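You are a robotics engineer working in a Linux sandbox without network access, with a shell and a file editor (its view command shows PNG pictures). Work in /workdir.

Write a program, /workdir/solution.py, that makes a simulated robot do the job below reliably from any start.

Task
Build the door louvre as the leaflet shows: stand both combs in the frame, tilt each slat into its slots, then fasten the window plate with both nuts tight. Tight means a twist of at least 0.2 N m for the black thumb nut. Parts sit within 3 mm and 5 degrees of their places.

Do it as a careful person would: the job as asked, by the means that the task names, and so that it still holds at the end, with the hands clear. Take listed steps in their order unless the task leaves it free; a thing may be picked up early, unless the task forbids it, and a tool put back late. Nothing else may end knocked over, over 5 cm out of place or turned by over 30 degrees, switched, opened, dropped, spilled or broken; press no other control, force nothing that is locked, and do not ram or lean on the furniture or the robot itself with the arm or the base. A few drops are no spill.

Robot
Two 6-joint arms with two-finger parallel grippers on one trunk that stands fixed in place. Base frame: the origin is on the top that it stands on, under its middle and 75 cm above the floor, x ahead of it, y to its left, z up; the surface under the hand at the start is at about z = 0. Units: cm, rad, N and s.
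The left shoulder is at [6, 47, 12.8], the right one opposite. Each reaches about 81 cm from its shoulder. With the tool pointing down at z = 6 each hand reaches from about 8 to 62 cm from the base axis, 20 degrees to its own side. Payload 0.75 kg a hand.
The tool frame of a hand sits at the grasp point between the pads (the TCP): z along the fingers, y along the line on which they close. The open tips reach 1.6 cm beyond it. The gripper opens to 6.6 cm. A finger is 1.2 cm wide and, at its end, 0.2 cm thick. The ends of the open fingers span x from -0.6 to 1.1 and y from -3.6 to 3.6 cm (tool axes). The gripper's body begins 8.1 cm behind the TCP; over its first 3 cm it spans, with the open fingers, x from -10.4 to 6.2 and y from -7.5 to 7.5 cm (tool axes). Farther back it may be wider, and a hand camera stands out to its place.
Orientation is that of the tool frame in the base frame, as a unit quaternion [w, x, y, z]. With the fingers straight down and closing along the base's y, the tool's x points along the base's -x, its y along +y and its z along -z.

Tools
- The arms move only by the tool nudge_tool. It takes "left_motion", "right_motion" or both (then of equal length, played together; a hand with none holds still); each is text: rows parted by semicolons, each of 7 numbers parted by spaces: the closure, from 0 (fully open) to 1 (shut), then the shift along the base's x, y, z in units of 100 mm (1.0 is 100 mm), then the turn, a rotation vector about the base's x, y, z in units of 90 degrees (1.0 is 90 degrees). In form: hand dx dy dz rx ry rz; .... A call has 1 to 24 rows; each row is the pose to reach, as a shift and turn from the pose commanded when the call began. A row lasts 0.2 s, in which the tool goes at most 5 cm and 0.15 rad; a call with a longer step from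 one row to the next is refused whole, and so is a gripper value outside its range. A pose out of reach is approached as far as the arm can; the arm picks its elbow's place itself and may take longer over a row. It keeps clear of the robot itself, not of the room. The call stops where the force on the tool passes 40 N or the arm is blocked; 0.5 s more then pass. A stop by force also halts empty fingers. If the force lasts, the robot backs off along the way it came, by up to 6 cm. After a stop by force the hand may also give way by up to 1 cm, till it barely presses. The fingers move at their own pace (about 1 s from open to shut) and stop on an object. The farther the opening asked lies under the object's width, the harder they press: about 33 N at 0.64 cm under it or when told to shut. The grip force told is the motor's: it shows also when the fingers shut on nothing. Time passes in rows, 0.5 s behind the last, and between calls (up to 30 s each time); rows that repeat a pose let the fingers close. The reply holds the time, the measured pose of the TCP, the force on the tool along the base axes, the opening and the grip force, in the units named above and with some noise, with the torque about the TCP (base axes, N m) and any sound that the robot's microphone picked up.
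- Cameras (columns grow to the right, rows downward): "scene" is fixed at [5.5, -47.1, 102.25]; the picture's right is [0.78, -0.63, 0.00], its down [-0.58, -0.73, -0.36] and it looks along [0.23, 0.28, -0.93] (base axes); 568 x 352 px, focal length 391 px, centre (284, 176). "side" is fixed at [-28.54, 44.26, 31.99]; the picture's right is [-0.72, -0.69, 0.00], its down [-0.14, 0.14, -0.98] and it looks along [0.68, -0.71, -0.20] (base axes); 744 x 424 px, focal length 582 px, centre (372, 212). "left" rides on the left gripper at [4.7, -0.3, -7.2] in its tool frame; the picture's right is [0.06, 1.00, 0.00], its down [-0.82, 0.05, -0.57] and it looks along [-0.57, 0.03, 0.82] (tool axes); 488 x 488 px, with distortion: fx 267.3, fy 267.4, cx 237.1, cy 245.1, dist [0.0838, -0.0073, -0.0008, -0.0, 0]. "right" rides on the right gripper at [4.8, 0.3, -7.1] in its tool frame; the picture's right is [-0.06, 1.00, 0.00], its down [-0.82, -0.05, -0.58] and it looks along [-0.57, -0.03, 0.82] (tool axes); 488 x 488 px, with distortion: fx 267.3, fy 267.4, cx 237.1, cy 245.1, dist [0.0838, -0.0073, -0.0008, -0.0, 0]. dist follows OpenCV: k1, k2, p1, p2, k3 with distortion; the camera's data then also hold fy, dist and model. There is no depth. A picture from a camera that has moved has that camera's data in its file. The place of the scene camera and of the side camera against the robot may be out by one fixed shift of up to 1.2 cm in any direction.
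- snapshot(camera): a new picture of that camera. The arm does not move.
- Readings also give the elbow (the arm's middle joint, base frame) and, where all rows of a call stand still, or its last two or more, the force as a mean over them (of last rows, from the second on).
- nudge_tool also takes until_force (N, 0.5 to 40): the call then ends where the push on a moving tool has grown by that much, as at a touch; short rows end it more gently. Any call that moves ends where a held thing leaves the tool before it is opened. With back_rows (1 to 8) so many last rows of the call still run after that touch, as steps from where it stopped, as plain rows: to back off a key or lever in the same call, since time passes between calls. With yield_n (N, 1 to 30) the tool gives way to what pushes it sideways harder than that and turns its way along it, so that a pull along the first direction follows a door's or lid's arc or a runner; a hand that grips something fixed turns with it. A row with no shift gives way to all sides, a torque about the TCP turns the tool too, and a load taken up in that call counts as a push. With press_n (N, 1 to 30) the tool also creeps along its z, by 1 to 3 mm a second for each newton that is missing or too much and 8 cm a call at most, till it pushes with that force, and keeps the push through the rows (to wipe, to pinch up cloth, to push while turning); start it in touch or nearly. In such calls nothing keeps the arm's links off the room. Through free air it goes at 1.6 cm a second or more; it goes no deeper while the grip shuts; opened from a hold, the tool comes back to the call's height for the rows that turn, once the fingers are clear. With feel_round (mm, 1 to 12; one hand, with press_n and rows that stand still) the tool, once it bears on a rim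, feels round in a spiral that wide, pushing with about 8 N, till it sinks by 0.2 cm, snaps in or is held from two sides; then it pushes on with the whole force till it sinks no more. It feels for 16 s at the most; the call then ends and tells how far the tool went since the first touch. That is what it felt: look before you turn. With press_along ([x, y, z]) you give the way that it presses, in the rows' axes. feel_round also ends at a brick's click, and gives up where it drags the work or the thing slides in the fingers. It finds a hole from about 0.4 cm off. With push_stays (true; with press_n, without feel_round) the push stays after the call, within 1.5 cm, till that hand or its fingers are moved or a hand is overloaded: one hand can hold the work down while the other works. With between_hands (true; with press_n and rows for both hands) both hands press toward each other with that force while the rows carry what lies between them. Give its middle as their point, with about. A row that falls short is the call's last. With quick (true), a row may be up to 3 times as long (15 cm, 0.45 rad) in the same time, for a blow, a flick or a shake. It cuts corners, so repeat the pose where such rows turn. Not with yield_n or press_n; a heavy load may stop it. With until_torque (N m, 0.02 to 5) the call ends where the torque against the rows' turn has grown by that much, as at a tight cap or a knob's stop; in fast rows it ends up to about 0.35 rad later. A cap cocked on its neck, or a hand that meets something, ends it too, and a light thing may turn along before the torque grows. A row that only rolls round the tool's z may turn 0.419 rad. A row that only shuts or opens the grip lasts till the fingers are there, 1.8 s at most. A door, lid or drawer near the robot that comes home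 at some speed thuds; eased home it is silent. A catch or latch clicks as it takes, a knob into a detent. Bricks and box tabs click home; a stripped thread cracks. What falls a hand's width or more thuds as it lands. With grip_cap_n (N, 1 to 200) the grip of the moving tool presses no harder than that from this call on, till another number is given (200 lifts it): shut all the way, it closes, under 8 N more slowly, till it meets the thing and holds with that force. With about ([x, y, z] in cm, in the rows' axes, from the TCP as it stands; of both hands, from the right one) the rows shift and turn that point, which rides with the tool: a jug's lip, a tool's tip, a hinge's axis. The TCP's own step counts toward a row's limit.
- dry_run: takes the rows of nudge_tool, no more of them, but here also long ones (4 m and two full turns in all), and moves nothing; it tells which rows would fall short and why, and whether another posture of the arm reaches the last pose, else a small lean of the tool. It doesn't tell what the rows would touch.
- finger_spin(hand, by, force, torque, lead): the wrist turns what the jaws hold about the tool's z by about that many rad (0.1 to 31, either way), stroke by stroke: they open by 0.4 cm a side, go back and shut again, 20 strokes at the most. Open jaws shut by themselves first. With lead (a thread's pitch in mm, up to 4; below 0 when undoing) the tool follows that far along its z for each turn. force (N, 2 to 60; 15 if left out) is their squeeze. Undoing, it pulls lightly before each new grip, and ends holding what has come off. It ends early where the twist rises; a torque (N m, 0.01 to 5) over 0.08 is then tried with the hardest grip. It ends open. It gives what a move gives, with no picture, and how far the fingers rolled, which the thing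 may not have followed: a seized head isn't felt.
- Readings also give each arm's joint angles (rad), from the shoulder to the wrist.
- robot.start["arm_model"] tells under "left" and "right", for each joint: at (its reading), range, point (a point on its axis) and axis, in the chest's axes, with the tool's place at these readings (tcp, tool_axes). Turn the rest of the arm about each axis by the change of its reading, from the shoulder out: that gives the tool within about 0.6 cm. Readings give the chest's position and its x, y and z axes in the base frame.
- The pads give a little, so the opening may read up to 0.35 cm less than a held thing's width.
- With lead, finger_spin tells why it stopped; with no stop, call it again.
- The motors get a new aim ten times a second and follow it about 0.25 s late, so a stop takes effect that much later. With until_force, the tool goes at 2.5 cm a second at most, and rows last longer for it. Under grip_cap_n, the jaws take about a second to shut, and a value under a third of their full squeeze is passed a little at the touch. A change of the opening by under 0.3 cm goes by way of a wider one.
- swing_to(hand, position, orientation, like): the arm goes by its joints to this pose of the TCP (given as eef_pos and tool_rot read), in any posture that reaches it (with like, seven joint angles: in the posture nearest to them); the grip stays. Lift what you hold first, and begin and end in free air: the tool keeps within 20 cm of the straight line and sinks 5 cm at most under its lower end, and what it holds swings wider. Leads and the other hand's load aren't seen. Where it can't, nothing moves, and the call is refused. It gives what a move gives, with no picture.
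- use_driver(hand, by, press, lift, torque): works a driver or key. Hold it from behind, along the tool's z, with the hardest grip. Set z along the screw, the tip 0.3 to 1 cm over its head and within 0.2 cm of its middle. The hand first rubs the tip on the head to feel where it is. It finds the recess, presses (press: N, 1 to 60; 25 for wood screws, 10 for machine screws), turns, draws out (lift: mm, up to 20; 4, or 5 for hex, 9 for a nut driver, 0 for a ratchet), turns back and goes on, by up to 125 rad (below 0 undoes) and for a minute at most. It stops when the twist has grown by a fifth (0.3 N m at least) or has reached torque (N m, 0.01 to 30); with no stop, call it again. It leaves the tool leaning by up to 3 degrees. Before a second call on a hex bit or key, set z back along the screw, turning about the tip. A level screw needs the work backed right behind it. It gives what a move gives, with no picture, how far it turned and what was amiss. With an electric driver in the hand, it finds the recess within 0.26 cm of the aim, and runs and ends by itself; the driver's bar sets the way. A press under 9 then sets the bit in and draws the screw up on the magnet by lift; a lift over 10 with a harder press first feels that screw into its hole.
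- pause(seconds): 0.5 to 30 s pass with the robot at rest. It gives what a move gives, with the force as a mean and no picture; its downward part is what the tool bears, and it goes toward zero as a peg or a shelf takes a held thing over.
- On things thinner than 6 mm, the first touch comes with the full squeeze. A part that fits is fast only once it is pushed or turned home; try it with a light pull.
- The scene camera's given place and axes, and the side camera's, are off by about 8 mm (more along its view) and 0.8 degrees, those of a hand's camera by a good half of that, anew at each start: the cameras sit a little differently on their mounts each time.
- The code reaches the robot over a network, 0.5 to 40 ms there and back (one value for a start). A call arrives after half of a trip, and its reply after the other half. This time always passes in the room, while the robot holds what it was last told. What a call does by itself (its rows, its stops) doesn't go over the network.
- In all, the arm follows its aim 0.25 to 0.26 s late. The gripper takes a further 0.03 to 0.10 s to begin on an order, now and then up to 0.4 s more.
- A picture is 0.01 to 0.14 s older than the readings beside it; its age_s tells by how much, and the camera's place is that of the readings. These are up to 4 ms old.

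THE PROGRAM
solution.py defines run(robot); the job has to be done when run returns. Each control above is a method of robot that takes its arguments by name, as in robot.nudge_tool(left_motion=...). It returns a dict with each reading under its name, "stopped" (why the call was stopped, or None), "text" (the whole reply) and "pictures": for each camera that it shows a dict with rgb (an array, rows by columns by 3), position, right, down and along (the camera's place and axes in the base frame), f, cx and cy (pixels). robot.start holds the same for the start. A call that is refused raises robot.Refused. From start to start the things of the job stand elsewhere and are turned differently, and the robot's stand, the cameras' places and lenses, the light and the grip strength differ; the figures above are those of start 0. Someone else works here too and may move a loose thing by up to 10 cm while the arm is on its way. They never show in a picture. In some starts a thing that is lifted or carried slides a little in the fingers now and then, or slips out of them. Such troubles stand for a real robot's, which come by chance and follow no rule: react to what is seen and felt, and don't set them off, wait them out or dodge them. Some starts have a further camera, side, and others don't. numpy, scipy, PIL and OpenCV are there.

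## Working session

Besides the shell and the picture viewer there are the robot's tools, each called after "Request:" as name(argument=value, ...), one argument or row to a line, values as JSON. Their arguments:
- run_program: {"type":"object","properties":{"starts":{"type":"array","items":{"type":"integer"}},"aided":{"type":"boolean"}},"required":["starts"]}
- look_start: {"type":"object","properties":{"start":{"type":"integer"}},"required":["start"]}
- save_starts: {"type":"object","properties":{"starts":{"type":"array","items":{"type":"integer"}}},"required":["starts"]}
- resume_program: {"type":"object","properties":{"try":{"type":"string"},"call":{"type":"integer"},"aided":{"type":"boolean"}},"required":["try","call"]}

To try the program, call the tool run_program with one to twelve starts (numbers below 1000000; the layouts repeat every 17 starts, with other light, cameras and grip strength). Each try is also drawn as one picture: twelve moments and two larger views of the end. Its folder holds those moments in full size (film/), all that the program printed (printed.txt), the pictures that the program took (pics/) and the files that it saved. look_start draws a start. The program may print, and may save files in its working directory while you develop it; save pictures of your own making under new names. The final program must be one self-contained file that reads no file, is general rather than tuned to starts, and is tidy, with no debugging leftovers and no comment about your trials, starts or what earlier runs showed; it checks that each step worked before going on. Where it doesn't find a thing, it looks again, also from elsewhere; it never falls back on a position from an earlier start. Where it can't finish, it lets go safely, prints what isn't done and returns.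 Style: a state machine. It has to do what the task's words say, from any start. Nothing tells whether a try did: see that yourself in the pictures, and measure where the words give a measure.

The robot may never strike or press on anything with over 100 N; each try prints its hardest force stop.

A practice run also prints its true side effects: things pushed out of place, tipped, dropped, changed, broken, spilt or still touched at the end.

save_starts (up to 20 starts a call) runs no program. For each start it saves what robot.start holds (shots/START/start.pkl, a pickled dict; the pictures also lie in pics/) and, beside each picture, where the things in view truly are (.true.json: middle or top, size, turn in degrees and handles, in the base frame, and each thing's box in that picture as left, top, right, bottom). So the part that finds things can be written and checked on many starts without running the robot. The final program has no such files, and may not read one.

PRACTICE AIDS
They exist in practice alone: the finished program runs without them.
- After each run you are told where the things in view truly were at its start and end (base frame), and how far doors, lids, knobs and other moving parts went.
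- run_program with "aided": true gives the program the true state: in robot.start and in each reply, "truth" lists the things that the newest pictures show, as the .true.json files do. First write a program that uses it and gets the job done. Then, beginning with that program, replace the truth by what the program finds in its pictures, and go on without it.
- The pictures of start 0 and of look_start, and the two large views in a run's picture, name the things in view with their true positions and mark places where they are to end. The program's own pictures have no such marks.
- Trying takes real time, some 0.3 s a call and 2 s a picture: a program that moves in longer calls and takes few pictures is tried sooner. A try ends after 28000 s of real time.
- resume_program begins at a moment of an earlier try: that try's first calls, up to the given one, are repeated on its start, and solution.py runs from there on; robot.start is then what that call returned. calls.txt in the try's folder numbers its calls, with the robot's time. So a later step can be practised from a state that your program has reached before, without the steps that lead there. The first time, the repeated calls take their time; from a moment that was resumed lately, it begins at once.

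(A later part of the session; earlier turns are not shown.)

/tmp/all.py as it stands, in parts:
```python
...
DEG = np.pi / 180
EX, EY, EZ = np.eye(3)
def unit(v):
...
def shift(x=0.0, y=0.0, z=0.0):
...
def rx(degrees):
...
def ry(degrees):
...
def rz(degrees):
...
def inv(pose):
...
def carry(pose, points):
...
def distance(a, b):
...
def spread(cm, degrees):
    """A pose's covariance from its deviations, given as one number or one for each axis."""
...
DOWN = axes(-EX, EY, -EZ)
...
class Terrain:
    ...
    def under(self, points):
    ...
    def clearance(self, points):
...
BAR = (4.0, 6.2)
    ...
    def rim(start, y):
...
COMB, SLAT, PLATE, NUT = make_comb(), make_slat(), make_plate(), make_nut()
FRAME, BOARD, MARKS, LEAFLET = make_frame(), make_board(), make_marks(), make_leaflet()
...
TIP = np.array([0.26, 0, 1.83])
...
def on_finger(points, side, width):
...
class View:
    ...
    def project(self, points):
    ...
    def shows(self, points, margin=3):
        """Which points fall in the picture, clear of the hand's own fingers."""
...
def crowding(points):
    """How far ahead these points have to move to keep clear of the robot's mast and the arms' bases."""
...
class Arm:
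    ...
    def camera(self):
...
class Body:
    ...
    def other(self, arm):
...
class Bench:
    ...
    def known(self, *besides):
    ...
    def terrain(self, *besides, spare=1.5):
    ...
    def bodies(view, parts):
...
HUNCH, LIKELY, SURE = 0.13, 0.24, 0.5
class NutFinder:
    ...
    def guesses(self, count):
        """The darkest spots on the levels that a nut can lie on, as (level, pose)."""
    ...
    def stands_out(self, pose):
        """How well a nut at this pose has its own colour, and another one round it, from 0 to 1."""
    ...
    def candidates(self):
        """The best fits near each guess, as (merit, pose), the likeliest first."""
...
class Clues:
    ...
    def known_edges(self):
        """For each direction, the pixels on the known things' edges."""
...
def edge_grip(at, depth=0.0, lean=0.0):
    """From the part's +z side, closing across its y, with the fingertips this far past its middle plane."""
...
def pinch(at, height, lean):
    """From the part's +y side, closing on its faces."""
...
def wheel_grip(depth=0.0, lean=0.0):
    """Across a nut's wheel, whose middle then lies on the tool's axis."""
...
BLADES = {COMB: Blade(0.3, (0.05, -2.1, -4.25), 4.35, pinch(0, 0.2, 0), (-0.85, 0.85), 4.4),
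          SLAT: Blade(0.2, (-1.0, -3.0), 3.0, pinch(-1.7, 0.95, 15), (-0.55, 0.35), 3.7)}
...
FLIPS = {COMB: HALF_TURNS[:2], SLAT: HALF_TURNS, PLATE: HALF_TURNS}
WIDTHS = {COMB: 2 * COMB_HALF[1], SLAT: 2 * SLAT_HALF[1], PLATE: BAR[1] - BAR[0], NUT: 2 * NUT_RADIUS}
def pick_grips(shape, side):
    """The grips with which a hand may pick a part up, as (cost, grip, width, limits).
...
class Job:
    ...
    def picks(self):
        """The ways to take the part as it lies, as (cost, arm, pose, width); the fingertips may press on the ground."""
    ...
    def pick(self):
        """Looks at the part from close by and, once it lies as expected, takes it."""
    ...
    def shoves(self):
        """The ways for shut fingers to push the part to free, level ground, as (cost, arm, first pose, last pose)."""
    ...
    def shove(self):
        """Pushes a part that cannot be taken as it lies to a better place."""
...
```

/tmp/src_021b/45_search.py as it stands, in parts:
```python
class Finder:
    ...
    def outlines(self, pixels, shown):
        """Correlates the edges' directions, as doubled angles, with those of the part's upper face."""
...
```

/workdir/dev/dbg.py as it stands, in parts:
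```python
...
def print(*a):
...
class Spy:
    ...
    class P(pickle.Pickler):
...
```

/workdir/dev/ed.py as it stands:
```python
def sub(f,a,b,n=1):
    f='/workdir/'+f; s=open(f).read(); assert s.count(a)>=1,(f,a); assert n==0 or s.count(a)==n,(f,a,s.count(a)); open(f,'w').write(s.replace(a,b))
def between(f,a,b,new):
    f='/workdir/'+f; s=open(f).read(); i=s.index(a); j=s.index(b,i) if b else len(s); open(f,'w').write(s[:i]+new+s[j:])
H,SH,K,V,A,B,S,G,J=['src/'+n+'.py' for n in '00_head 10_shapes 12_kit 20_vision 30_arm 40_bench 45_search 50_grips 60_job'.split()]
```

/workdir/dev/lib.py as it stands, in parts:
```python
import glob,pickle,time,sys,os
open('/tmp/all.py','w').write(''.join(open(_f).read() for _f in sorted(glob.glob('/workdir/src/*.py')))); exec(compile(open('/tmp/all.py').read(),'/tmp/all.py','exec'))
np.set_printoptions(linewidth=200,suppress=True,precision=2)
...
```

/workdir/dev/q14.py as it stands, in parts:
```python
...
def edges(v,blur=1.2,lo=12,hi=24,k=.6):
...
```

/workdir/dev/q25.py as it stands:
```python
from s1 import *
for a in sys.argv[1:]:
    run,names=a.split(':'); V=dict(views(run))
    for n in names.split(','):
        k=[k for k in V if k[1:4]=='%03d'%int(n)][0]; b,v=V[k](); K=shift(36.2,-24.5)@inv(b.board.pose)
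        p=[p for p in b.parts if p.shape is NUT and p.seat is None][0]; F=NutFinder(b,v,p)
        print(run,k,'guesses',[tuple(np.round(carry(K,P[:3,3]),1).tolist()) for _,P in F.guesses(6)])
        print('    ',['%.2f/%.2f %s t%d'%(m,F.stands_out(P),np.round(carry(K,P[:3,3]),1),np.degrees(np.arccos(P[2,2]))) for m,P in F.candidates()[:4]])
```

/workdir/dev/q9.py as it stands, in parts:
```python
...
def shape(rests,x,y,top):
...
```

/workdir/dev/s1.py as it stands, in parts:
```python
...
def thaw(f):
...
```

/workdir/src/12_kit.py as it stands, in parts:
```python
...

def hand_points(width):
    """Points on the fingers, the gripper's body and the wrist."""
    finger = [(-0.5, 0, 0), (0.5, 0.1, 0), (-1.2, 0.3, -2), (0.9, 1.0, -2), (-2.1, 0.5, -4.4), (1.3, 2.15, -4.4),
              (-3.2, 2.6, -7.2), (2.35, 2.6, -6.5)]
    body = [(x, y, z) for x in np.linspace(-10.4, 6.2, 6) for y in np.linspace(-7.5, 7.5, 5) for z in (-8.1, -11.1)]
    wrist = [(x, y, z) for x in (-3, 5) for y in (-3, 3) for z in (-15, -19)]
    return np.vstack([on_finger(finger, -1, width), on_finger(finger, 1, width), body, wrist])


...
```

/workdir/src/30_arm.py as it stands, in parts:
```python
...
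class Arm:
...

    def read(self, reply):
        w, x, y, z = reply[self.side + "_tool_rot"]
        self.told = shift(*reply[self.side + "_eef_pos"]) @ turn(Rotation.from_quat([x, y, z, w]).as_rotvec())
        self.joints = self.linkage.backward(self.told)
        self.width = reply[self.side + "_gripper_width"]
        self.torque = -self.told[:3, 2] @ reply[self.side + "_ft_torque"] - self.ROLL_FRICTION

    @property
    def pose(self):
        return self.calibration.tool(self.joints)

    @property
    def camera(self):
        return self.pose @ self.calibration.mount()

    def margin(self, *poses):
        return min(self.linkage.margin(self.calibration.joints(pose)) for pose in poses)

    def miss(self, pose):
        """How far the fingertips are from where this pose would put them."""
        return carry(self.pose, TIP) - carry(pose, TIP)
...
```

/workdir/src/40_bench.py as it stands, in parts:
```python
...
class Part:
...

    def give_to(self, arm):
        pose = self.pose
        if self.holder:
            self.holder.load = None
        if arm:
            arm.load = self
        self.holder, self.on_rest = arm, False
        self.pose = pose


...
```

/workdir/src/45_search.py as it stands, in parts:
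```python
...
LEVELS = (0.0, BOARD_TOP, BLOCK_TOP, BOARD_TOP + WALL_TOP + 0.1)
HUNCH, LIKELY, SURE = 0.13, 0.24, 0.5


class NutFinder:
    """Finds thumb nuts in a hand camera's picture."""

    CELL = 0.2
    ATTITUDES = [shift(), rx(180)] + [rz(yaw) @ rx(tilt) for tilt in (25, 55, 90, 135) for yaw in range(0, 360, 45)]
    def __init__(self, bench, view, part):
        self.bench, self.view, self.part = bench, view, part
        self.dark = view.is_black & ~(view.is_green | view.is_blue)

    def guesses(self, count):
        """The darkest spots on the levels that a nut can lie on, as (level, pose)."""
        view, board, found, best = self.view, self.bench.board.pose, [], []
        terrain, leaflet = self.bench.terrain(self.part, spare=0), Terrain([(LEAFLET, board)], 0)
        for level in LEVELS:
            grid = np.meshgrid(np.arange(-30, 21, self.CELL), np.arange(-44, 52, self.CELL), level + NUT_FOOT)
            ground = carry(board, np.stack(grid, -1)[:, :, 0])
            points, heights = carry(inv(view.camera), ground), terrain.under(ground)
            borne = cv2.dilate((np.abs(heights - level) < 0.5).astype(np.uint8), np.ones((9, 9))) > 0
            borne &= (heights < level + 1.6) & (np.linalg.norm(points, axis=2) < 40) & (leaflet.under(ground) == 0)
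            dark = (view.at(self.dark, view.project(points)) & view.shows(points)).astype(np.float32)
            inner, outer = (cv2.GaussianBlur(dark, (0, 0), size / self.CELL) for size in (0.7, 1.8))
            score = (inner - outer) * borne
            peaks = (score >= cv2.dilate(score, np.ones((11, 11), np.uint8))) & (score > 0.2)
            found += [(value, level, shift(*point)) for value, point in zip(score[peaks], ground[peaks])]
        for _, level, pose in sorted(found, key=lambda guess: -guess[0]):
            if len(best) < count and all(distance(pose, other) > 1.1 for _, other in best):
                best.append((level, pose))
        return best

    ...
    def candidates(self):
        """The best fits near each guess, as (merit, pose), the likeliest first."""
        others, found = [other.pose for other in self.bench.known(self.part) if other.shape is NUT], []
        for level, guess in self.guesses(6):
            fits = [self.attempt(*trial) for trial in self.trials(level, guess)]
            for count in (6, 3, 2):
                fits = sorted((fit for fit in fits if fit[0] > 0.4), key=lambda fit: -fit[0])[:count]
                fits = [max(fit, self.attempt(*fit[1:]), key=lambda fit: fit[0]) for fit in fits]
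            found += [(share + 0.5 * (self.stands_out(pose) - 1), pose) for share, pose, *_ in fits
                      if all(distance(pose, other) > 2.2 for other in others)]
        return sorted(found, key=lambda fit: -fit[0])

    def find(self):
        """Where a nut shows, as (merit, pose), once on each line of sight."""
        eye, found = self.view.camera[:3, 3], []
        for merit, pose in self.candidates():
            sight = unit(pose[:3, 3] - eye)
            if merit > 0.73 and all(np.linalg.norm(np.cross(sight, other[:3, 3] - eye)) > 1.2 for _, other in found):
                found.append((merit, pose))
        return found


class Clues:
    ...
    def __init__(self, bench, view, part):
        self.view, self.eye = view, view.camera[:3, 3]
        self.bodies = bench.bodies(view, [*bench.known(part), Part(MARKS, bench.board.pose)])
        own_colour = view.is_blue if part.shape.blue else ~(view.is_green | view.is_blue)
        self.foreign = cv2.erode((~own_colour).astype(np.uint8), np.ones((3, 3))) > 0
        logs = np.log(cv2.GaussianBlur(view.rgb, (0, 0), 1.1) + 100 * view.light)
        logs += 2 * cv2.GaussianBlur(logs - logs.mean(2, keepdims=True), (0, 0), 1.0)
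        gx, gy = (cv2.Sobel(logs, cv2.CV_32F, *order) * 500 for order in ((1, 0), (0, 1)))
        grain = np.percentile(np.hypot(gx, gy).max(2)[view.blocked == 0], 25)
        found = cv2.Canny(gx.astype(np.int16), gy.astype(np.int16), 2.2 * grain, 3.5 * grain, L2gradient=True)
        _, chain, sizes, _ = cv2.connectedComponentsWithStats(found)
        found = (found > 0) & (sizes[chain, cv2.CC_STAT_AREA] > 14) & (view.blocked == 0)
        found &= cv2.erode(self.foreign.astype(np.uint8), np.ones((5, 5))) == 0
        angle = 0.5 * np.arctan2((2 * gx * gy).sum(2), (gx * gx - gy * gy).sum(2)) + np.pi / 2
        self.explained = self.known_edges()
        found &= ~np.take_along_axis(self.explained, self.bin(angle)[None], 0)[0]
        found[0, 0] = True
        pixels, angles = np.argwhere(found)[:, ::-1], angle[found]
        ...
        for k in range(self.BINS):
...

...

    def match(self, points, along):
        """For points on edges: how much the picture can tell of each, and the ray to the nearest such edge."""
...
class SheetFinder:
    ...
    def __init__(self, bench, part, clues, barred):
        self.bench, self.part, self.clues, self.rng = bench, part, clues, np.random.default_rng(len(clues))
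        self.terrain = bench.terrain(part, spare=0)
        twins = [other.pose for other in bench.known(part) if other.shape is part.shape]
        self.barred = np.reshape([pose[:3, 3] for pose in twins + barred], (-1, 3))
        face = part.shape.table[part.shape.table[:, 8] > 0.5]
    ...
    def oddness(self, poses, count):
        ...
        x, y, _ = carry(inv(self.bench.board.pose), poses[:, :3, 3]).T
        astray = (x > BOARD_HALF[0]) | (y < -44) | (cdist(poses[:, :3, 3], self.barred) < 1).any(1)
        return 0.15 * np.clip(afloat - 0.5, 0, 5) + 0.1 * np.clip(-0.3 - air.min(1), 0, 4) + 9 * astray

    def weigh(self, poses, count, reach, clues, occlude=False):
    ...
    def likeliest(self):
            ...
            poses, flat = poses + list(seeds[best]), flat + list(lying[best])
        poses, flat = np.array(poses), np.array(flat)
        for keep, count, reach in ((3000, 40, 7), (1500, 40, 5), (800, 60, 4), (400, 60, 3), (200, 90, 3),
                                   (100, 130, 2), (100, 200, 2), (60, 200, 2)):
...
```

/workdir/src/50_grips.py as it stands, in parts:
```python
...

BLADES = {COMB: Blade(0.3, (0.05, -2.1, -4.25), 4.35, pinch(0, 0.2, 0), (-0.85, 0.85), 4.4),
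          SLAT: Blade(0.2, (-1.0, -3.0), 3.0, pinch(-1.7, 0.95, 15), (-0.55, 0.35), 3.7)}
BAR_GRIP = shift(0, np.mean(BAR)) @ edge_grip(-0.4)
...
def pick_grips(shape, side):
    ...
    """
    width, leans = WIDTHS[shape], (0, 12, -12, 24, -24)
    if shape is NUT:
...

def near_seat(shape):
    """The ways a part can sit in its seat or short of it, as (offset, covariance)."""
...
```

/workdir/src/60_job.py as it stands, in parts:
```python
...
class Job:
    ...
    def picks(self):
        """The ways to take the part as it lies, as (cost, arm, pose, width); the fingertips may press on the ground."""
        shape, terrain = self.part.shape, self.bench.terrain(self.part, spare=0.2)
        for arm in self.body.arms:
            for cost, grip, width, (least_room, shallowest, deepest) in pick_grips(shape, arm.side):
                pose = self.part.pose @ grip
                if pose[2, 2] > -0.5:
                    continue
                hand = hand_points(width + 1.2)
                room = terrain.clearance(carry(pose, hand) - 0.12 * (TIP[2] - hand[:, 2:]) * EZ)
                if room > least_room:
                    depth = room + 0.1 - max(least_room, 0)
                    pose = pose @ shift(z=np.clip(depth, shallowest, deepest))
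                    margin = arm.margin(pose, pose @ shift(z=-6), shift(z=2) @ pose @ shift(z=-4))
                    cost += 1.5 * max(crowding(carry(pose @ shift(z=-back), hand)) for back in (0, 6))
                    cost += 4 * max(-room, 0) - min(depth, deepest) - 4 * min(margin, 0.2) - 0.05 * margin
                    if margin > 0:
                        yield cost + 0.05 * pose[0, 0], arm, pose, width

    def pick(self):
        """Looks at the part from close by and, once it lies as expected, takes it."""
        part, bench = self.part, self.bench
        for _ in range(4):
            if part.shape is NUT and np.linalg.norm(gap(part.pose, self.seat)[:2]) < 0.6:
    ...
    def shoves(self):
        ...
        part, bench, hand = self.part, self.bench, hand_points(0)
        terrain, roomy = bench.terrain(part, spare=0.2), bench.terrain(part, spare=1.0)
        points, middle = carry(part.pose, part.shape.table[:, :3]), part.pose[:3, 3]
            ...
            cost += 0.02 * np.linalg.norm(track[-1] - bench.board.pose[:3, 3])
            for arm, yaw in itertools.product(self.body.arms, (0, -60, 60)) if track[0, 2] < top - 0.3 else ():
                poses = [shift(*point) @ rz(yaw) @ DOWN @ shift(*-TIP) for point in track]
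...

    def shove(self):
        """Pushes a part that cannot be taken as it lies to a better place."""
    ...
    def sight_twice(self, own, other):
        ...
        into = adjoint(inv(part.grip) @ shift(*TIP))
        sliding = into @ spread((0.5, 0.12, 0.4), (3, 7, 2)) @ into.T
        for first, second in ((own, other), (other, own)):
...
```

View /workdir/v/a.png

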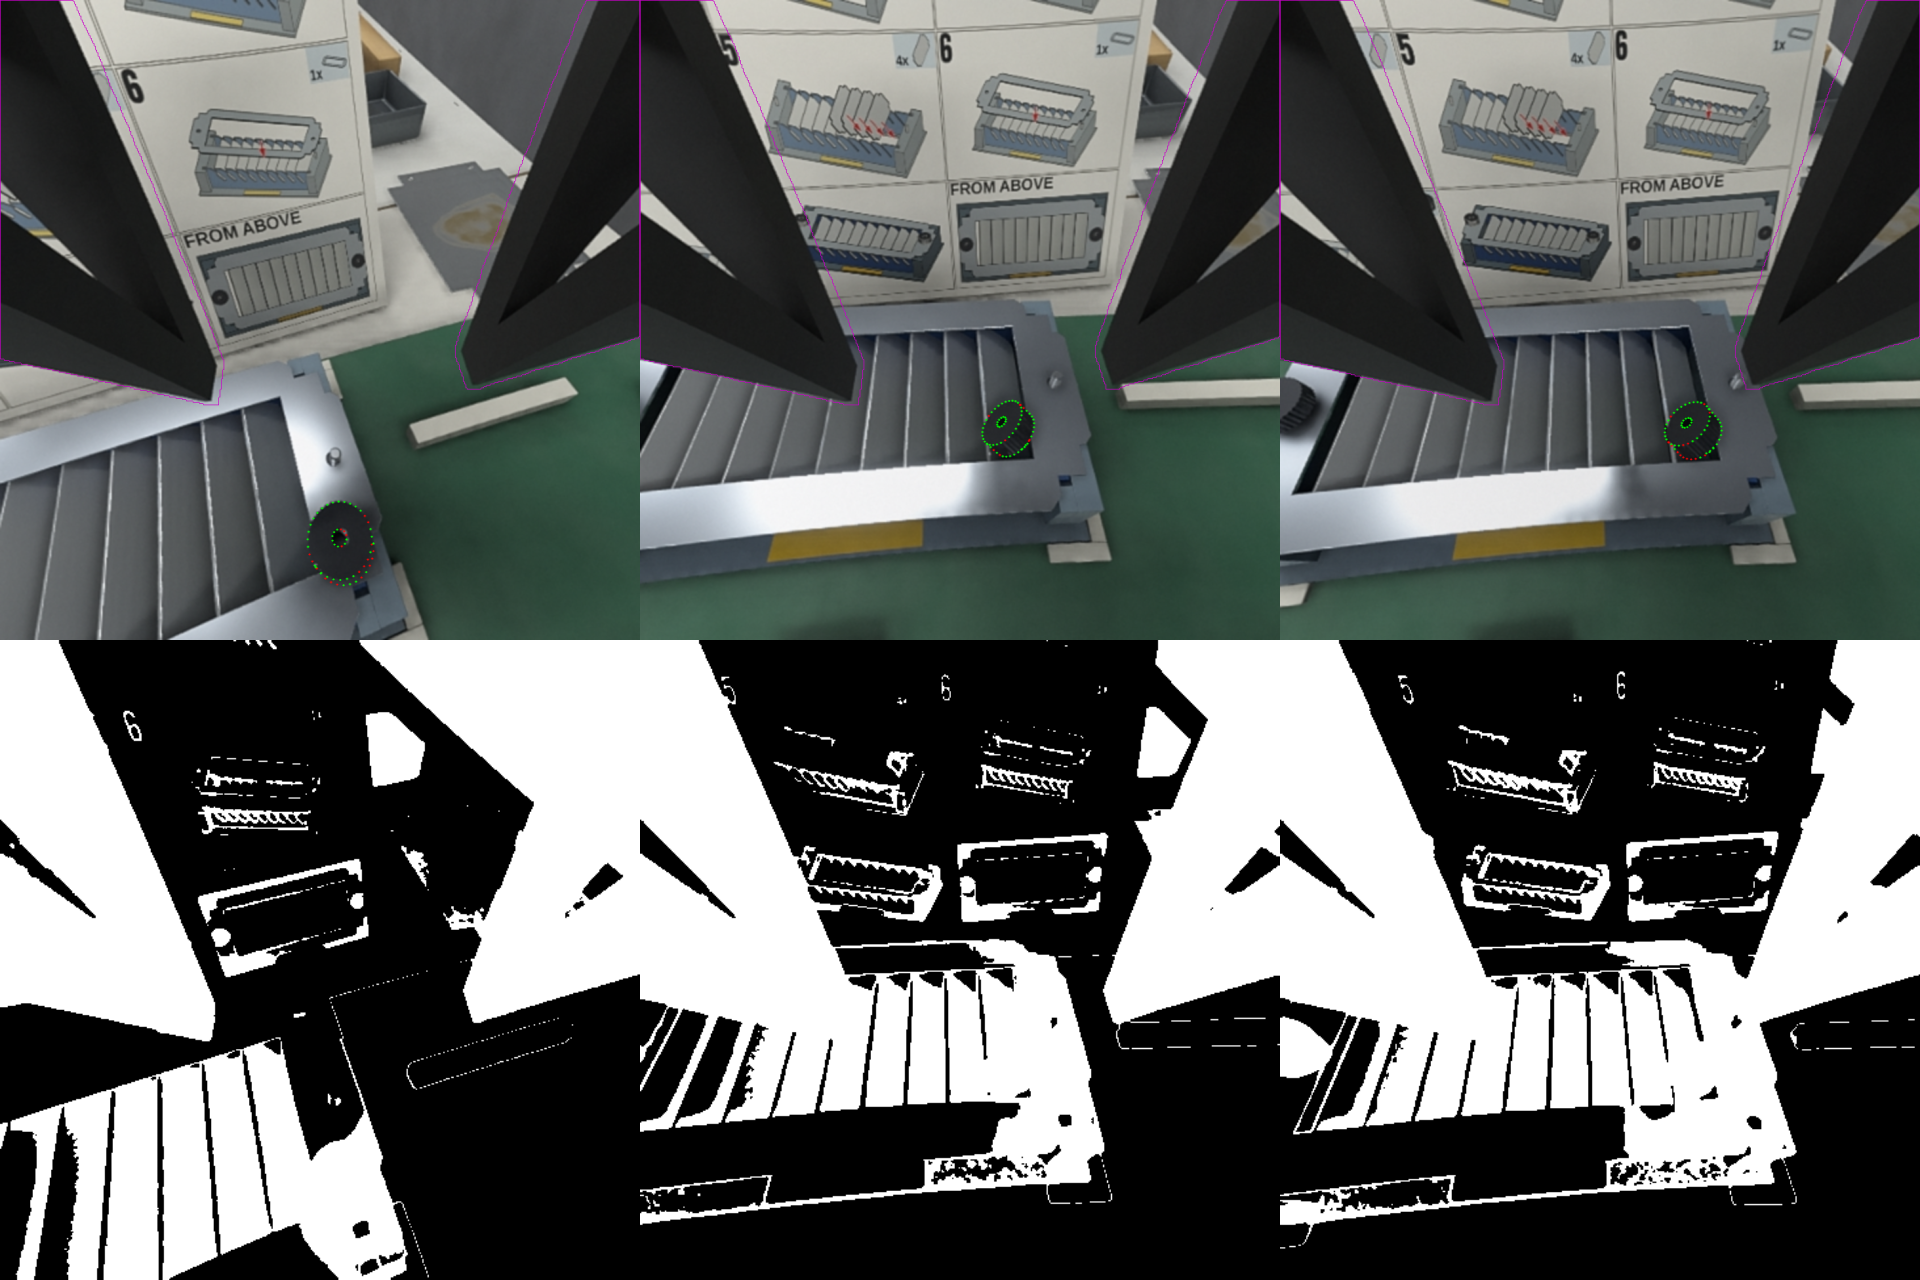

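```bash
cd /workdir/dev; cp -r ../src /tmp/src_029a; cat > /tmp/e.py <<'E'
from ed import *
# nut finder
sub(S,"""        self.dark = view.is_black & ~(view.is_green | view.is_blue)
""","""        self.dark = view.is_black & ~(view.is_green | view.is_blue)
        self.darkest = self.dark & (view.soft.mean(2) < 52 * view.light)
""")
between(S,"            dark = (view.at(self.dark","        for _, level, pose in sorted(found","""            for mask in (self.dark, self.darkest):
                dark = (view.at(mask, view.project(points)) & view.shows(points)).astype(np.float32)
                inner, outer = (cv2.GaussianBlur(dark, (0, 0), size / self.CELL) for size in (0.7, 1.8))
                score = (inner - outer) * borne
                peaks = (score >= cv2.dilate(score, np.ones((11, 11), np.uint8))) & (score > 0.2)
                found += [(value, level, shift(*point)) for value, point in zip(score[peaks], ground[peaks])]
""")
sub(S,"self.guesses(6)","self.guesses(8)")
between(S,'        """Where a nut shows, as',"                found.append((merit, pose))",'''        """Where a nut shows, as (merit, pose), once on each line of sight; less will do where it has shown before."""
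        eye, found = self.view.camera[:3, 3], []
        for merit, pose in self.candidates():
            sight, again = unit(pose[:3, 3] - eye), self.part.pose is not None and distance(pose, self.part.pose) < 0.6
            apart = all(np.linalg.norm(np.cross(sight, other[:3, 3] - eye)) > 1.2 for _, other in found)
            if apart and merit > (0.56 if again else 0.73):
''')
# sheet finder
sub(S,"""        self.explained = self.known_edges()
""","""        self.explained = self.known_edges()
        self.foreign &= ~self.covered(bench.bodies(view, [other for other in bench.known(part) if other.overhangs]))
""")
sub(S,"""    def match(self, points, along):""",'''    def covered(self, bodies):
        """The pixels within the bodies' outlines."""
        mask = np.zeros(self.foreign.shape, np.uint8)
        for points in (carry(pose, shape.table[:, :3]) for shape, pose in bodies):
            if points[:, 2].min() > 1:
                cv2.fillConvexPoly(mask, cv2.convexHull(np.round(self.view.project(points)).astype(np.int32)), 1)
        return mask > 0

    def match(self, points, along):''')
sub(S,"""        self.terrain = bench.terrain(part, spare=0)
""","""        self.terrain = bench.terrain(part, spare=0)
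        self.solid = bench.terrain(part, *(other for other in bench.parts if other.overhangs), spare=0)
""")
sub(S,"(y < -44)","(np.abs(y) > 46)")
sub(S,"""        return 0.15 * np.clip(afloat - 0.5, 0, 5) + 0.1 * np.clip(-0.3 - air.min(1), 0, 4) + 9 * astray
""","""        sunk = -self.solid.clearance(points)
        return 0.15 * np.clip(afloat - 0.5, 0, 5) + 0.1 * np.clip(sunk - 0.3, 0, 4) + 9 * astray
""")
sub(S,"""        poses, flat = np.array(poses), np.array(flat)
""","""        if not poses:
            return 0, shift()
        poses, flat = np.array(poses), np.array(flat)
""")
sub(B,"""    def give_to(self, arm):""",'''    @property
    def overhangs(self):
        """Whether the part lies on its rest, so that another can slide under its rim."""
        return self.on_rest and self.shape not in (BOARD, FRAME)

    def give_to(self, arm):''')
# grips
sub(G,"(0.05, -2.1, -4.25), 4.35","(0.05, -2.1, -4.25, -6.4, -8.55), 4.35")
sub(G,"(-1.0, -3.0), 3.0","(-1.0, -3.0, -3.6), 3.0")
between(G,"    width, leans = WIDTHS[shape]","def near_seat",'''    width, leans, grips = WIDTHS[shape], (0, 12, -12, 24, -24), []
    if shape is NUT:
        return [(abs(lean) / 15 + 3 * (side == "left") - 5 * depth, rz(yaw) @ wheel_grip(depth, lean), width,
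                 (0.3, 0, 0.65)) for yaw in range(0, 360, 15) for lean in range(-180, 180, 10) for depth in (0, -0.35)]
    if shape is PLATE:
        places = [(0, flip @ shift(0, np.mean(BAR)), -0.4, 0) for flip in FLIPS[shape] if side == "right"]
    elif side == "left":
        places = [(abs(lean) / 60, flip @ rx(180), BLADES[shape].hold, lean) for flip in FLIPS[shape] for lean in leans]
    else:
        places = [(0.5 + abs(lean) / 60 + 0.1 * rank, flip, at, lean)
                  for flip in FLIPS[shape] for rank, at in enumerate(BLADES[shape].picks) for lean in leans]
        grips = [(cost + abs(lean) / 30, flip @ pinch(at, width / 2 - 0.6, lean), BLADES[shape].thickness, (0, 0, 0.4))
                 for cost, flip, at, lean in places]
    return grips + [(cost + abs(roll) / 14, face @ rx(roll) @ edge_grip(at, width / 2 * abs(roll) * DEG, lean), width,
                     (-0.5, 0.5, 0.5 if shape is PLATE else 1.0))
                    for cost, face, at, lean in places for roll in (0, 7, -7, 14, -14)]


def bites(grip, width, room, heights):
    """Whether fingertips that go on by this room, to these heights over the ground, get hold of both edges."""
    past = carry(grip, fingertips(width))[:, 2] * np.sign(grip[2, 2]) + room
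    return ((past > 0.4) | (heights < 0.35)).all()


''')
sub(K,'''def hand_points(width):''','''def fingertips(width):
    return np.array([on_finger((0, 0, 0), side, width) for side in (-1, 1)])


def hand_points(width):''')
between(J,"        shape, terrain = self.part.shape, self.bench.terrain(self.part, spare=0.2)\n","    def pick(self):",'''        shape, terrain = self.part.shape, self.bench.terrain(self.part, spare=0.2)
        for arm in self.body.arms:
            for cost, grip, width, (least_room, shallowest, deepest) in pick_grips(shape, arm.side):
                pose, hand = self.part.pose @ grip, hand_points(width + 1.2)
                room = terrain.clearance(carry(pose, hand) - 0.12 * (TIP[2] - hand[:, 2:]) * EZ)
                if pose[2, 2] > -0.5 or room < least_room:
                    continue
                if shape is not NUT and width == WIDTHS[shape] and room < 0.4:
                    tips = carry(pose, fingertips(width + 1.2))
                    if not bites(grip, width, room, tips[:, 2] - terrain.under(tips) - room):
                        continue
                    cost += 8 * abs(grip[2, 0])
                depth = room + 0.1 - max(least_room, 0)
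                pose = pose @ shift(z=np.clip(depth, shallowest, deepest))
                margin = arm.margin(pose, pose @ shift(z=-6), shift(z=2) @ pose @ shift(z=-4))
                cost += 1.5 * max(crowding(carry(pose @ shift(z=-back), hand)) for back in (0, 6))
                cost += 4 * max(-room, 0) - min(depth, deepest) - 4 * min(margin, 0.2) - 0.05 * margin
                if margin > 0:
                    yield cost + 0.05 * pose[0, 0], arm, pose, width

''')
between(J,"        terrain, roomy = bench.terrain(part, spare=0.2)","            for arm, yaw in itertools.product(self.body.arms, (0, -60, 60))",'''        bare, terrain, roomy = (bench.terrain(part, spare=spare) for spare in (0, 0.2, 1.0))
        points, middle = carry(part.pose, part.shape.table[:, :3]), part.pose[:3, 3]
        core, own = middle + (points - middle) * (0.85, 0.85, 1), np.arctan2(*part.pose[1::-1, 0]) / DEG
        for heading, length in itertools.product(own + np.arange(0, 360, 15), (3, 5, 7)):
            way, (ahead, aside, _) = rz(heading)[:3, 0], carry(rz(-heading), points - middle).T
            rear = ahead[np.abs(aside) < 0.5].min()
            top = points[(np.abs(aside) < 0.5) & (ahead < rear + 0.5), 2].max()
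            track = middle + np.linspace(rear - 1.3, rear + length, 12)[:, None] * way
            track[:, 2] = max(top - 0.6, terrain.under(track).max() - 0.3)
            floor = np.maximum(core[:, 2], bare.under(core))
            barrier = np.maximum(bare.under(core + np.linspace(0, length * way, 12)[:, None]).max(0) - floor, 0)
            ground, near = bare.under(points + length * way), roomy.under(points + length * way)
            cost = 10 * barrier.mean() + 2 * (near - ground).mean() + ground.std() + 0.03 * length
            cost += 0.02 * np.linalg.norm(track[-1] - bench.board.pose[:3, 3]) + 0.3 * abs(np.sin((heading - own) * DEG))
''')
sub(J,"sliding = into @ spread((0.5, 0.12, 0.4), (3, 7, 2)) @ into.T","sliding = into @ spread((0.5, 0.12, 0.4), (5 if self.setbacks else 3, 7, 2)) @ into.T")
E
PYTHONPATH=. python3 /tmp/e.py; awk 'length>120' ../src/*.py; cat q17.py; python3 q25.py 028_start79:592,610,612,656,658 028_start81:604,606,618,664
```

```text
            cost += 0.02 * np.linalg.norm(track[-1] - bench.board.pose[:3, 3]) + 0.3 * abs(np.sin((heading - own) * DEG))
from s1 import *
for f in sys.argv[1:]:
    job,_=thaw('/workdir/runs/'+f+'.pkl'); job.fumbles=[]; job.clues=[]; K=shift(36.2,-24.5)@inv(job.bench.board.pose); t=time.time()
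    o=sorted(job.shoves(),key=lambda o:o[0]); print(f,carry(K,job.part.pose[:3,3]),len(o),'%.1fs'%(time.time()-t))
    for c,a,p,q in o[:12:3]: print('  %.2f'%c,a.side,carry(K@p,TIP),carry(K@q,TIP))
    t=time.time(); o=sorted(job.viewpoints(job.part.pose[:3,3],[job.right.camera]),key=lambda o:o[0]); print(len(o),'%.1fs'%(time.time()-t),[carry(K,(p@a.calibration.mount())[:3,3]) for c,a,p in o[:2]])
028_start79 v592r guesses [(39.2, -35.5, 7.1), (54.6, -52.1, 1.0), (44.6, -33.3, 7.1), (45.0, -25.5, 7.1), (40.4, -37.7, 2.2), (40.2, -27.3, 7.1)]
     ['0.61/0.84 [ 39.1 -35.5   7.3] t12', '0.60/0.81 [ 39.3 -35.5   7.1] t9', '0.44/0.56 [ 45.2 -29.4   7.7] t65', '0.33/0.50 [ 45.3 -25.7   7.5] t65']
028_start79 v610r guesses [(39.6, -33.1, 7.1), (51.8, -34.3, 1.0), (50.8, -34.3, 2.2), (45.4, -35.9, 7.1), (49.0, -37.3, 2.2), (36.2, -35.5, 7.1)]
     ['0.84/0.92 [ 39.9 -33.3   6.6] t48', '0.52/0.80 [ 39.6 -33.2   7.1] t0', '0.23/0.54 [ 41.1 -21.6   7.5] t123', '0.19/0.46 [ 36.1 -35.5   7.4] t95']
028_start79 v612r guesses [(50.4, -38.1, 2.2), (51.6, -38.9, 1.0), (45.2, -34.9, 7.1), (37.0, -30.3, 7.1), (37.2, -37.9, 2.2), (37.2, -11.3, 2.2)]
     ['0.36/0.44 [ 48.2 -15.4   7.3] t136', '0.30/0.54 [ 45.2 -34.9   7.6] t38', '0.29/0.36 [ 45.1 -34.8   7.7] t141', '0.27/0.57 [ 35.9 -13.    2.4] t89']
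028_start79 v656r guesses [(39.8, -33.1, 7.1), (43.8, -10.1, 2.2), (41.8, -14.1, 7.1), (45.6, -35.7, 7.1), (48.8, -37.9, 2.2), (51.6, -32.3, 1.0)]
     ['0.70/0.86 [ 39.7 -33.1   7.3] t48', '0.46/0.75 [ 39.8 -33.    7.5] t43', '0.18/0.50 [ 45.4 -35.5   7.3] t127']
028_start79 v658r guesses [(50.2, -37.9, 2.2), (51.6, -38.7, 1.0), (45.2, -34.7, 7.1), (48.6, -15.3, 7.1), (37.0, -30.1, 7.1), (37.0, -11.3, 2.2)]
     ['0.37/0.46 [ 48.2 -15.3   7.3] t137', '0.30/0.38 [ 45.1 -34.7   7.8] t142', '0.25/0.43 [ 37.1 -30.    7.6] t59', '0.20/0.56 [ 36.6 -30.1   7.3] t125']
028_start81 v604r guesses [(40.6, -30.7, 7.1), (45.8, -9.1, 2.2), (45.0, -30.9, 7.1), (43.8, -11.9, 7.1), (48.8, -12.5, 2.2), (45.8, -8.3, 3.7)]
     ['0.64/0.93 [45.9 -9.   2.6] t89', '0.60/0.66 [ 45.  -30.2   7.2] t19', '0.58/0.59 [ 45.  -30.    7.1] t26', '0.52/0.72 [ 40.6 -30.1   7.2] t22']
028_start81 v606r guesses [(49.4, -14.1, 2.2), (46.2, -8.9, 2.2), (51.0, -14.3, 1.0), (40.8, -12.5, 7.1), (44.4, -34.3, 7.1), (41.6, -32.1, 7.1)]
     ['0.82/0.94 [45.8 -9.1  2.4] t87', '0.51/0.75 [45.8 -9.1  2.5] t91', '0.34/0.41 [ 35.3 -12.5   2.3] t62', '0.34/0.54 [ 35.5 -12.2   2.3] t84']
028_start81 v618r guesses [(45.8, -9.1, 2.2), (40.8, -30.7, 7.1), (45.2, -30.7, 7.1), (48.8, -12.3, 2.2), (43.8, -11.9, 7.1), (45.8, -8.3, 3.7)]
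     ['0.66/0.92 [45.8 -9.   2.5] t89', '0.63/0.81 [ 48.7 -12.3   2.6] t78', '0.58/0.67 [ 45.1 -30.    7.3] t20', '0.56/0.66 [ 45.1 -30.1   7.2] t20']
028_start81 v664r guesses [(45.8, -9.1, 2.2), (41.2, -30.5, 7.1), (45.0, -30.7, 7.1), (46.0, -8.3, 3.7), (43.8, -11.7, 7.1), (42.0, -14.3, 7.1)]
     ['0.75/0.73 [ 45.1 -29.7   7.3] t21', '0.74/0.72 [ 45.1 -29.9   7.2] t22', '0.67/0.94 [45.8 -9.   2.6] t89', '0.66/0.70 [ 41.3 -29.9   7.2] t21']
```

```bash
cd /workdir/dev; cat > /tmp/e.py <<'E'
from ed import *
sub(S,"share + 0.5 * (self.stands_out(pose) - 1)","share + 0.7 * self.stands_out(pose) - 0.68")
sub(J,"""            cost = 10 * barrier.mean() + 2 * (near - ground).mean() + ground.std() + 0.03 * length
            cost += 0.02 * np.linalg.norm(track[-1] - bench.board.pose[:3, 3]) + 0.3 * abs(np.sin((heading - own) * DEG))
""","""            cost = 10 * barrier.mean() + 2 * (near - ground).mean() + ground.std() + 0.3 * abs(way @ part.pose[:3, 1])
            cost += 0.03 * length + 0.02 * np.linalg.norm(track[-1] - bench.board.pose[:3, 3])
""")
E
PYTHONPATH=. python3 /tmp/e.py; cat > q17.py <<'E'
from s1 import *
for f in sys.argv[1:]:
    job,_=thaw('/workdir/runs/'+f+'.pkl'); job.fumbles=[]; job.clues=[]; K=shift(36.2,-24.5)@inv(job.bench.board.pose); t=time.time(); P=job.part.pose
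    o=sorted(job.picks(),key=lambda o:o[0]); print(f,carry(K,P[:3,3]),'n',P[:3,2],len(o),'%.1fs'%(time.time()-t))
    for c,a,p,w in o[:2]: print('  pick %.2f'%c,a.side,w,carry(K@p,TIP),'z',p[:3,2],'tips in part',carry(inv(P)@p,fingertips(w)).ravel())
    o=sorted(job.shoves(),key=lambda o:o[0]); seen=[]
    for c,a,p,q in o:
        if len(seen)<2 and not any(np.allclose(q[:3,3],s,atol=.6) for s in seen): print('  shove %.2f'%c,a.side,carry(K@p,TIP),carry(K@q,TIP)); seen.append(q[:3,3])
E
python3 q17.py 028_start80/s412 028_start80/s469 028_start84/s175 028_start84/s204 028_start84/s215 028_start84/s227 028_start79/s650 028_start81/s602 $(for n in 370 380; do ls /workdir/runs/028_start79/s*.pkl | awk -v n=$n '{k=substr($0,length($0)-6,3)+0; if(k>=n-4&&k<=n+4) print "028_start79/s" k}'; done)
```

```text
028_start80/s412 [42.5   9.92  2.15] n [ 0.02  0.47 -0.88] 10 0.2s
  pick 0.69 right 3.6 [41.51 10.18  1.47] z [ 0.02  0.36 -0.93] tips in part [-1.    1.87  0.5  -1.   -1.7   0.93]
  pick 1.30 right 3.6 [38.91 10.19  1.21] z [ 0.01  0.24 -0.97] tips in part [-3.6   1.97  0.48 -3.6  -1.52  1.35]
  shove 1.51 left [36.1   8.28  1.14] [40.27  9.35  1.14]
  shove 1.62 left [35.85 10.    1.88] [40.15  9.95  1.88]
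028_start80/s469 [43.55  9.3   1.43] n [0. 0. 1.] 1 0.1s
  pick 3.54 right 3.6 [40.16  9.41  0.99] z [ 0.4  -0.02 -0.92] tips in part [ 3.4   1.8  -0.46  3.4  -1.8  -0.46]
  shove 1.87 left [36.91  9.52  0.96] [45.2   9.24  0.96]
  shove 2.14 left [36.91  9.52  0.96] [43.2   9.31  0.96]
028_start84/s175 [ 27.61 -24.41   2.09] n [-0.35  0.01 -0.94] 8 0.1s
  pick -0.39 right 3.6 [ 27.43 -21.41   1.64] z [-0.35  0.01 -0.94] tips in part [ 3.  -1.8  0.5  3.   1.8  0.5]
  pick -0.35 right 3.6 [ 27.44 -27.41   1.61] z [-0.35  0.01 -0.94] tips in part [-3.   1.8  0.5 -3.  -1.8  0.5]
  shove 0.92 right [ 27.62 -31.06   1.7 ] [ 27.61 -22.76   1.7 ]
  shove 0.92 right [ 27.6  -17.76   1.76] [ 27.61 -26.06   1.76]
028_start84/s204 [ 28.25 -23.68   1.3 ] n [ 0.  0. -1.] 0 0.1s
  shove 0.70 right [ 28.15 -30.33   0.88] [ 28.27 -22.03   0.88]
  shove 1.11 right [ 28.15 -30.33   0.88] [ 28.24 -24.03   0.88]
028_start84/s215 [29.96  1.76  2.16] n [ 0.01 -0.46 -0.89] 0 0.1s
  shove 2.34 left [36.35  3.45  1.25] [32.19  2.35  1.25]
  shove 2.63 left [23.58  3.48  1.13] [27.73  2.36  1.13]
028_start84/s227 [30.03  2.41  1.3 ] n [-0.  0.  1.] 0 0.1s
  shove 2.46 left [23.38  2.41  0.88] [27.68  2.41  0.88]
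  shove 2.59 left [23.38  2.41  0.88] [29.68  2.41  0.88]
028_start79/s650 [ 39.89 -33.34   6.53] n [0.41 0.63 0.67] 20 0.7s
  pick 2.08 right 2.58 [ 39.78 -33.43   6.83] z [-0.22 -0.42 -0.88] tips in part [-1.29  0.31  0.1   1.29  0.31  0.1 ]
  pick 2.11 right 2.58 [ 39.85 -33.47   6.83] z [-0.3  -0.37 -0.88] tips in part [-1.33 -0.03  0.11  1.16  0.64  0.11]
  shove 0.03 right [ 41.97 -34.92   6.96] [ 38.54 -32.32   6.96]
  shove 0.08 right [ 40.92 -35.81   6.94] [ 39.26 -31.84   6.94]
028_start81/s602 [45.93 -9.02  2.34] n [ 0.06 -1.   -0.02] 17 0.9s
  pick 4.53 right 2.58 [45.92 -8.75  1.7 ] z [-0.    0.02 -1.  ] tips in part [-1.29 -0.65 -0.26  1.29 -0.65 -0.26]
  pick 4.97 right 2.58 [46.   -9.28  2.14] z [ 0.26  0.04 -0.97] tips in part [ 1.3   0.13  0.26 -1.19 -0.53  0.26]
028_start79/s371 [27.35  4.01  2.11] n [-0.15 -0.41  0.9 ] 23 0.2s
  pick 0.29 left 3.6 [24.56  5.12  1.16] z [ 0.08  0.19 -0.98] tips in part [-3.    1.52 -1.35 -3.   -1.97 -0.48]
  pick 0.50 right 3.6 [26.47  4.54  1.42] z [ 0.11  0.3  -0.95] tips in part [-1.   -1.87 -0.5  -1.    1.7  -0.93]
  shove 1.32 left [33.67  1.95  1.93] [25.78  4.52  1.93]
  shove 1.40 left [33.95  3.66  2.15] [27.66  3.99  2.15]
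028_start79/s376 [27.35  3.99  2.15] n [-0.15 -0.41  0.9 ] 23 0.1s
  pick 0.11 left 3.6 [24.56  5.1   1.22] z [ 0.07  0.2  -0.98] tips in part [-3.    1.52 -1.35 -3.   -1.97 -0.48]
  pick 0.33 right 3.6 [26.47  4.52  1.47] z [ 0.11  0.31 -0.95] tips in part [-1.   -1.87 -0.5  -1.    1.7  -0.93]
  shove 1.32 left [33.68  1.95  1.94] [25.78  4.5   1.94]
  shove 1.40 left [33.95  3.66  2.16] [27.66  3.98  2.16]Traceback (most recent call last):
  File "/workdir/dev/q17.py", line 4, in <module>
    o=sorted(job.picks(),key=lambda o:o[0]); print(f,carry(K,P[:3,3]),'n',P[:3,2],len(o),'%.1fs'%(time.time()-t))
  File "/tmp/all.py", line 1789, in picks
    pose, hand = self.part.pose @ grip, hand_points(width + 1.2)
                 ~~~~~~~~~~~~~~~^~~~~~
ValueError: matmul: Input operand 0 does not have enough dimensions (has 0, gufunc core with signature (n?,k),(k,m?)->(n?,m?) requires 1)
```

```bash
cd /workdir/dev; cat > /tmp/e.py <<'E'
from ed import *
between(G,"def bites(","def near_seat",'''def bite(grip, width, room, heights):
    """How well the worse fingertip gets hold of its edge, up to 1: by going on past it, or down to the ground."""
    past = carry(grip, fingertips(width))[:, 2] * np.sign(grip[2, 2]) + room
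    return np.where(heights - room < 0.35, 1, np.minimum(past, 1)).min()


''')
between(J,"                if shape is not NUT and width == WIDTHS[shape] and room < 0.4:","                depth = room + 0.1",'''                if shape is not NUT and width == WIDTHS[shape]:
                    tips, corner = carry(pose, fingertips(width + 1.2)), abs(grip[2, 0]) * (room < 0.4)
                    hold = bite(grip, width, room, tips[:, 2] - terrain.under(tips).min())
                    if hold < 0.4 or corner > 0.3:
                        continue
                    cost += 2 * (1 - hold) + 8 * corner
''')
between(K,"    finger = [(-0.5, 0, 0), (0.5, 0.1, 0)","    body = [",'''    finger = [(x, y, -up) for up in (0, 0.7, 1.4, 2.1, 3.2, 4.4)
              for x, y in ((-0.5 - 0.37 * up, 0.1 * up), (-0.5 - 0.37 * up, 0.36 * up), (0.5 + 0.18 * up, 0.1 + 0.46 * up))]
    finger += [(-3.2, 2.6, -7.2), (2.35, 2.6, -6.5)]
''')
between(J,"            cost += 0.03 * length + 0.02","    def shove(self):",'''            cost += 0.03 * length + 0.3 * astray(carry(inv(bench.board.pose), middle + length * way))
            for arm, yaw, lean in itertools.product(self.body.arms, (0, -60, 60), (0, -25)):
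                poses = [shift(*point) @ rz(yaw) @ ry(lean) @ DOWN @ shift(*-TIP) for point in track]
                clouds = np.array([carry(pose, hand) for pose in poses])
                if track[0, 2] < top - 0.3 and terrain.clearance(clouds).min() > -0.6 and not crowding(clouds).any():
                    margin = arm.margin(poses[0], poses[-1])
                    if margin > 0.05:
                        yield cost - min(margin, 0.3) + abs(yaw) / 600 - lean / 100, arm, poses[0], poses[-1]

''')
sub(J,"0.3 * astray(carry(inv(bench.board.pose), middle + length * way))","0.3 * outlying(carry(inv(bench.board.pose), middle + length * way))")
sub(S,"""HUNCH, LIKELY, SURE = 0.13, 0.24, 0.5
""",'''HUNCH, LIKELY, SURE = 0.13, 0.24, 0.5


def outlying(point):
    """How far a point in the board's frame lies outside the area where the hands work with ease."""
    return np.linalg.norm(point[:2] - np.clip(point[:2], (-16, -34), (7, 34)))
''')
E
PYTHONPATH=. python3 /tmp/e.py; awk 'length>120' ../src/*.py; python3 q17.py 028_start80/s412 028_start80/s469 028_start84/s175 028_start84/s204 028_start84/s215 028_start84/s227 028_start79/s650 028_start81/s602 028_start79/s371
```

```text
              for x, y in ((-0.5 - 0.37 * up, 0.1 * up), (-0.5 - 0.37 * up, 0.36 * up), (0.5 + 0.18 * up, 0.1 + 0.46 * up))]
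028_start80/s412 [42.5   9.92  2.15] n [ 0.02  0.47 -0.88] 5 0.1s
  pick 1.74 right 3.6 [38.91 10.19  1.21] z [ 0.01  0.24 -0.97] tips in part [-3.6   1.97  0.48 -3.6  -1.52  1.35]
  pick 1.82 right 3.6 [39.51 10.18  1.22] z [ 0.01  0.24 -0.97] tips in part [-3.    1.97  0.48 -3.   -1.52  1.35]
  shove 1.29 left [47.21 12.56  2.51] [43.46 10.45  2.51]
  shove 1.44 left [47.21 12.56  2.51] [43.46 10.45  2.51]
028_start80/s469 [43.55  9.3   1.43] n [0. 0. 1.] 0 0.1s
  shove 1.67 left [50.2   9.07  0.91] [45.9   9.22  0.91]
  shove 2.55 left [50.2   9.07  0.91] [43.9   9.29  0.91]
028_start84/s175 [ 27.61 -24.41   2.09] n [-0.35  0.01 -0.94] 0 0.1s
  shove 0.74 right [ 27.62 -31.06   1.7 ] [ 27.61 -22.76   1.7 ]
  shove 0.74 right [ 27.6  -17.76   1.76] [ 27.61 -26.06   1.76]
028_start84/s204 [ 28.25 -23.68   1.3 ] n [ 0.  0. -1.] 0 0.1s
  shove 0.53 right [ 28.15 -30.33   0.88] [ 28.27 -22.03   0.88]
  shove 0.86 right [ 28.15 -30.33   0.88] [ 28.27 -22.03   0.88]
028_start84/s215 [29.96  1.76  2.16] n [ 0.01 -0.46 -0.89] 0 0.1s
  shove 1.80 left [36.35  3.45  1.25] [32.19  2.35  1.25]
  shove 2.07 left [23.58  3.48  1.13] [27.73  2.36  1.13]
028_start84/s227 [30.03  2.41  1.3 ] n [-0.  0.  1.] 0 0.1s
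028_start79/s650 [ 39.89 -33.34   6.53] n [0.41 0.63 0.67] 20 0.5s
  pick 2.08 right 2.58 [ 39.78 -33.43   6.83] z [-0.22 -0.42 -0.88] tips in part [-1.29  0.31  0.1   1.29  0.31  0.1 ]
  pick 2.11 right 2.58 [ 39.85 -33.47   6.83] z [-0.3  -0.37 -0.88] tips in part [-1.33 -0.03  0.11  1.16  0.64  0.11]
  shove -0.19 right [ 41.97 -34.92   6.96] [ 38.54 -32.32   6.96]
  shove -0.13 right [ 40.92 -35.81   6.94] [ 39.26 -31.84   6.94]
028_start81/s602 [45.93 -9.02  2.34] n [ 0.06 -1.   -0.02] 12 0.5s
  pick 4.97 right 2.58 [46.   -9.28  2.14] z [ 0.26  0.04 -0.97] tips in part [ 1.3   0.13  0.26 -1.19 -0.53  0.26]
  pick 5.41 right 2.58 [46.05 -9.34  1.96] z [ 0.26 -0.14 -0.95] tips in part [ 1.35 -0.04  0.33 -1.15 -0.71  0.33]
  shove 2.02 right [43.33 -8.47  2.74] [47.53 -9.36  2.74]
  shove 5.05 right [ 48.3  -10.23   2.72] [44.47 -8.28  2.72]
028_start79/s371 [27.35  4.01  2.11] n [-0.15 -0.41  0.9 ] 9 0.1s
  pick 0.63 left 3.6 [24.56  5.12  1.16] z [ 0.08  0.19 -0.98] tips in part [-3.    1.52 -1.35 -3.   -1.97 -0.48]
  pick 1.23 right 3.6 [24.56  5.12  1.16] z [ 0.08  0.19 -0.98] tips in part [-3.   -1.97 -0.48 -3.    1.52 -1.35]
  shove 0.71 left [33.67  1.95  1.93] [25.78  4.52  1.93]
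  shove 0.80 left [33.95  3.66  2.15] [27.66  3.99  2.15]
```

```bash
cd /workdir/dev; cat > /tmp/e.py <<'E'
from ed import *
between(K,"    finger = [(x, y, -up) for up","    body = [",'''    finger = [(-3.2, 2.6, -7.2), (2.35, 2.6, -6.5)]
    for up in (0, 0.7, 1.4, 2.1, 3.2, 4.4):
        finger += [(-0.5 - 0.37 * up, y * up, -up) for y in (0.1, 0.36)] + [(0.5 + 0.18 * up, 0.1 + 0.46 * up, -up)]
''')
E
PYTHONPATH=. python3 /tmp/e.py; sed -i "s#glob.glob('/workdir/src/\*.py')#glob.glob(os.environ.get('SRC','/workdir/src')+'/*.py')#" lib.py; cat > q27.py <<'E'
from s1 import *
for run in ('021_start51','021_start63','028_start82','022_start72'):
  for f in sorted(glob.glob('/workdir/runs/%s/s*.pkl'%run)):
    job,name=thaw(f)
    if name!='pick' or not (job.part.on_rest or job.part.shape is NUT): continue
    K=shift(36.2,-24.5)@inv(job.bench.board.pose)
    c,a,p,w=min(job.picks(),key=lambda o:o[0]); print(run,f[-8:-4],a.side,w,np.round(carry(K@p,TIP),1),'z',p[:3,2],np.round(p[:3,0],1))
E
SRC=/tmp/src_029a python3 q27.py > /tmp/a.txt; python3 q27.py > /tmp/b.txt; wc -l /tmp/b.txt; diff /tmp/a.txt /tmp/b.txt
```

```text
58 /tmp/b.txt
28c28
< 021_start63 s416 right 2.58 [53.2  9.1  0.7] z [ 0.62  0.17 -0.77] [-0.7 -0.2 -0.6]
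---
> 021_start63 s416 right 2.58 [53.3  9.2  0.6] z [ 0.62  0.17 -0.77] [-0.7 -0.2 -0.6]
```

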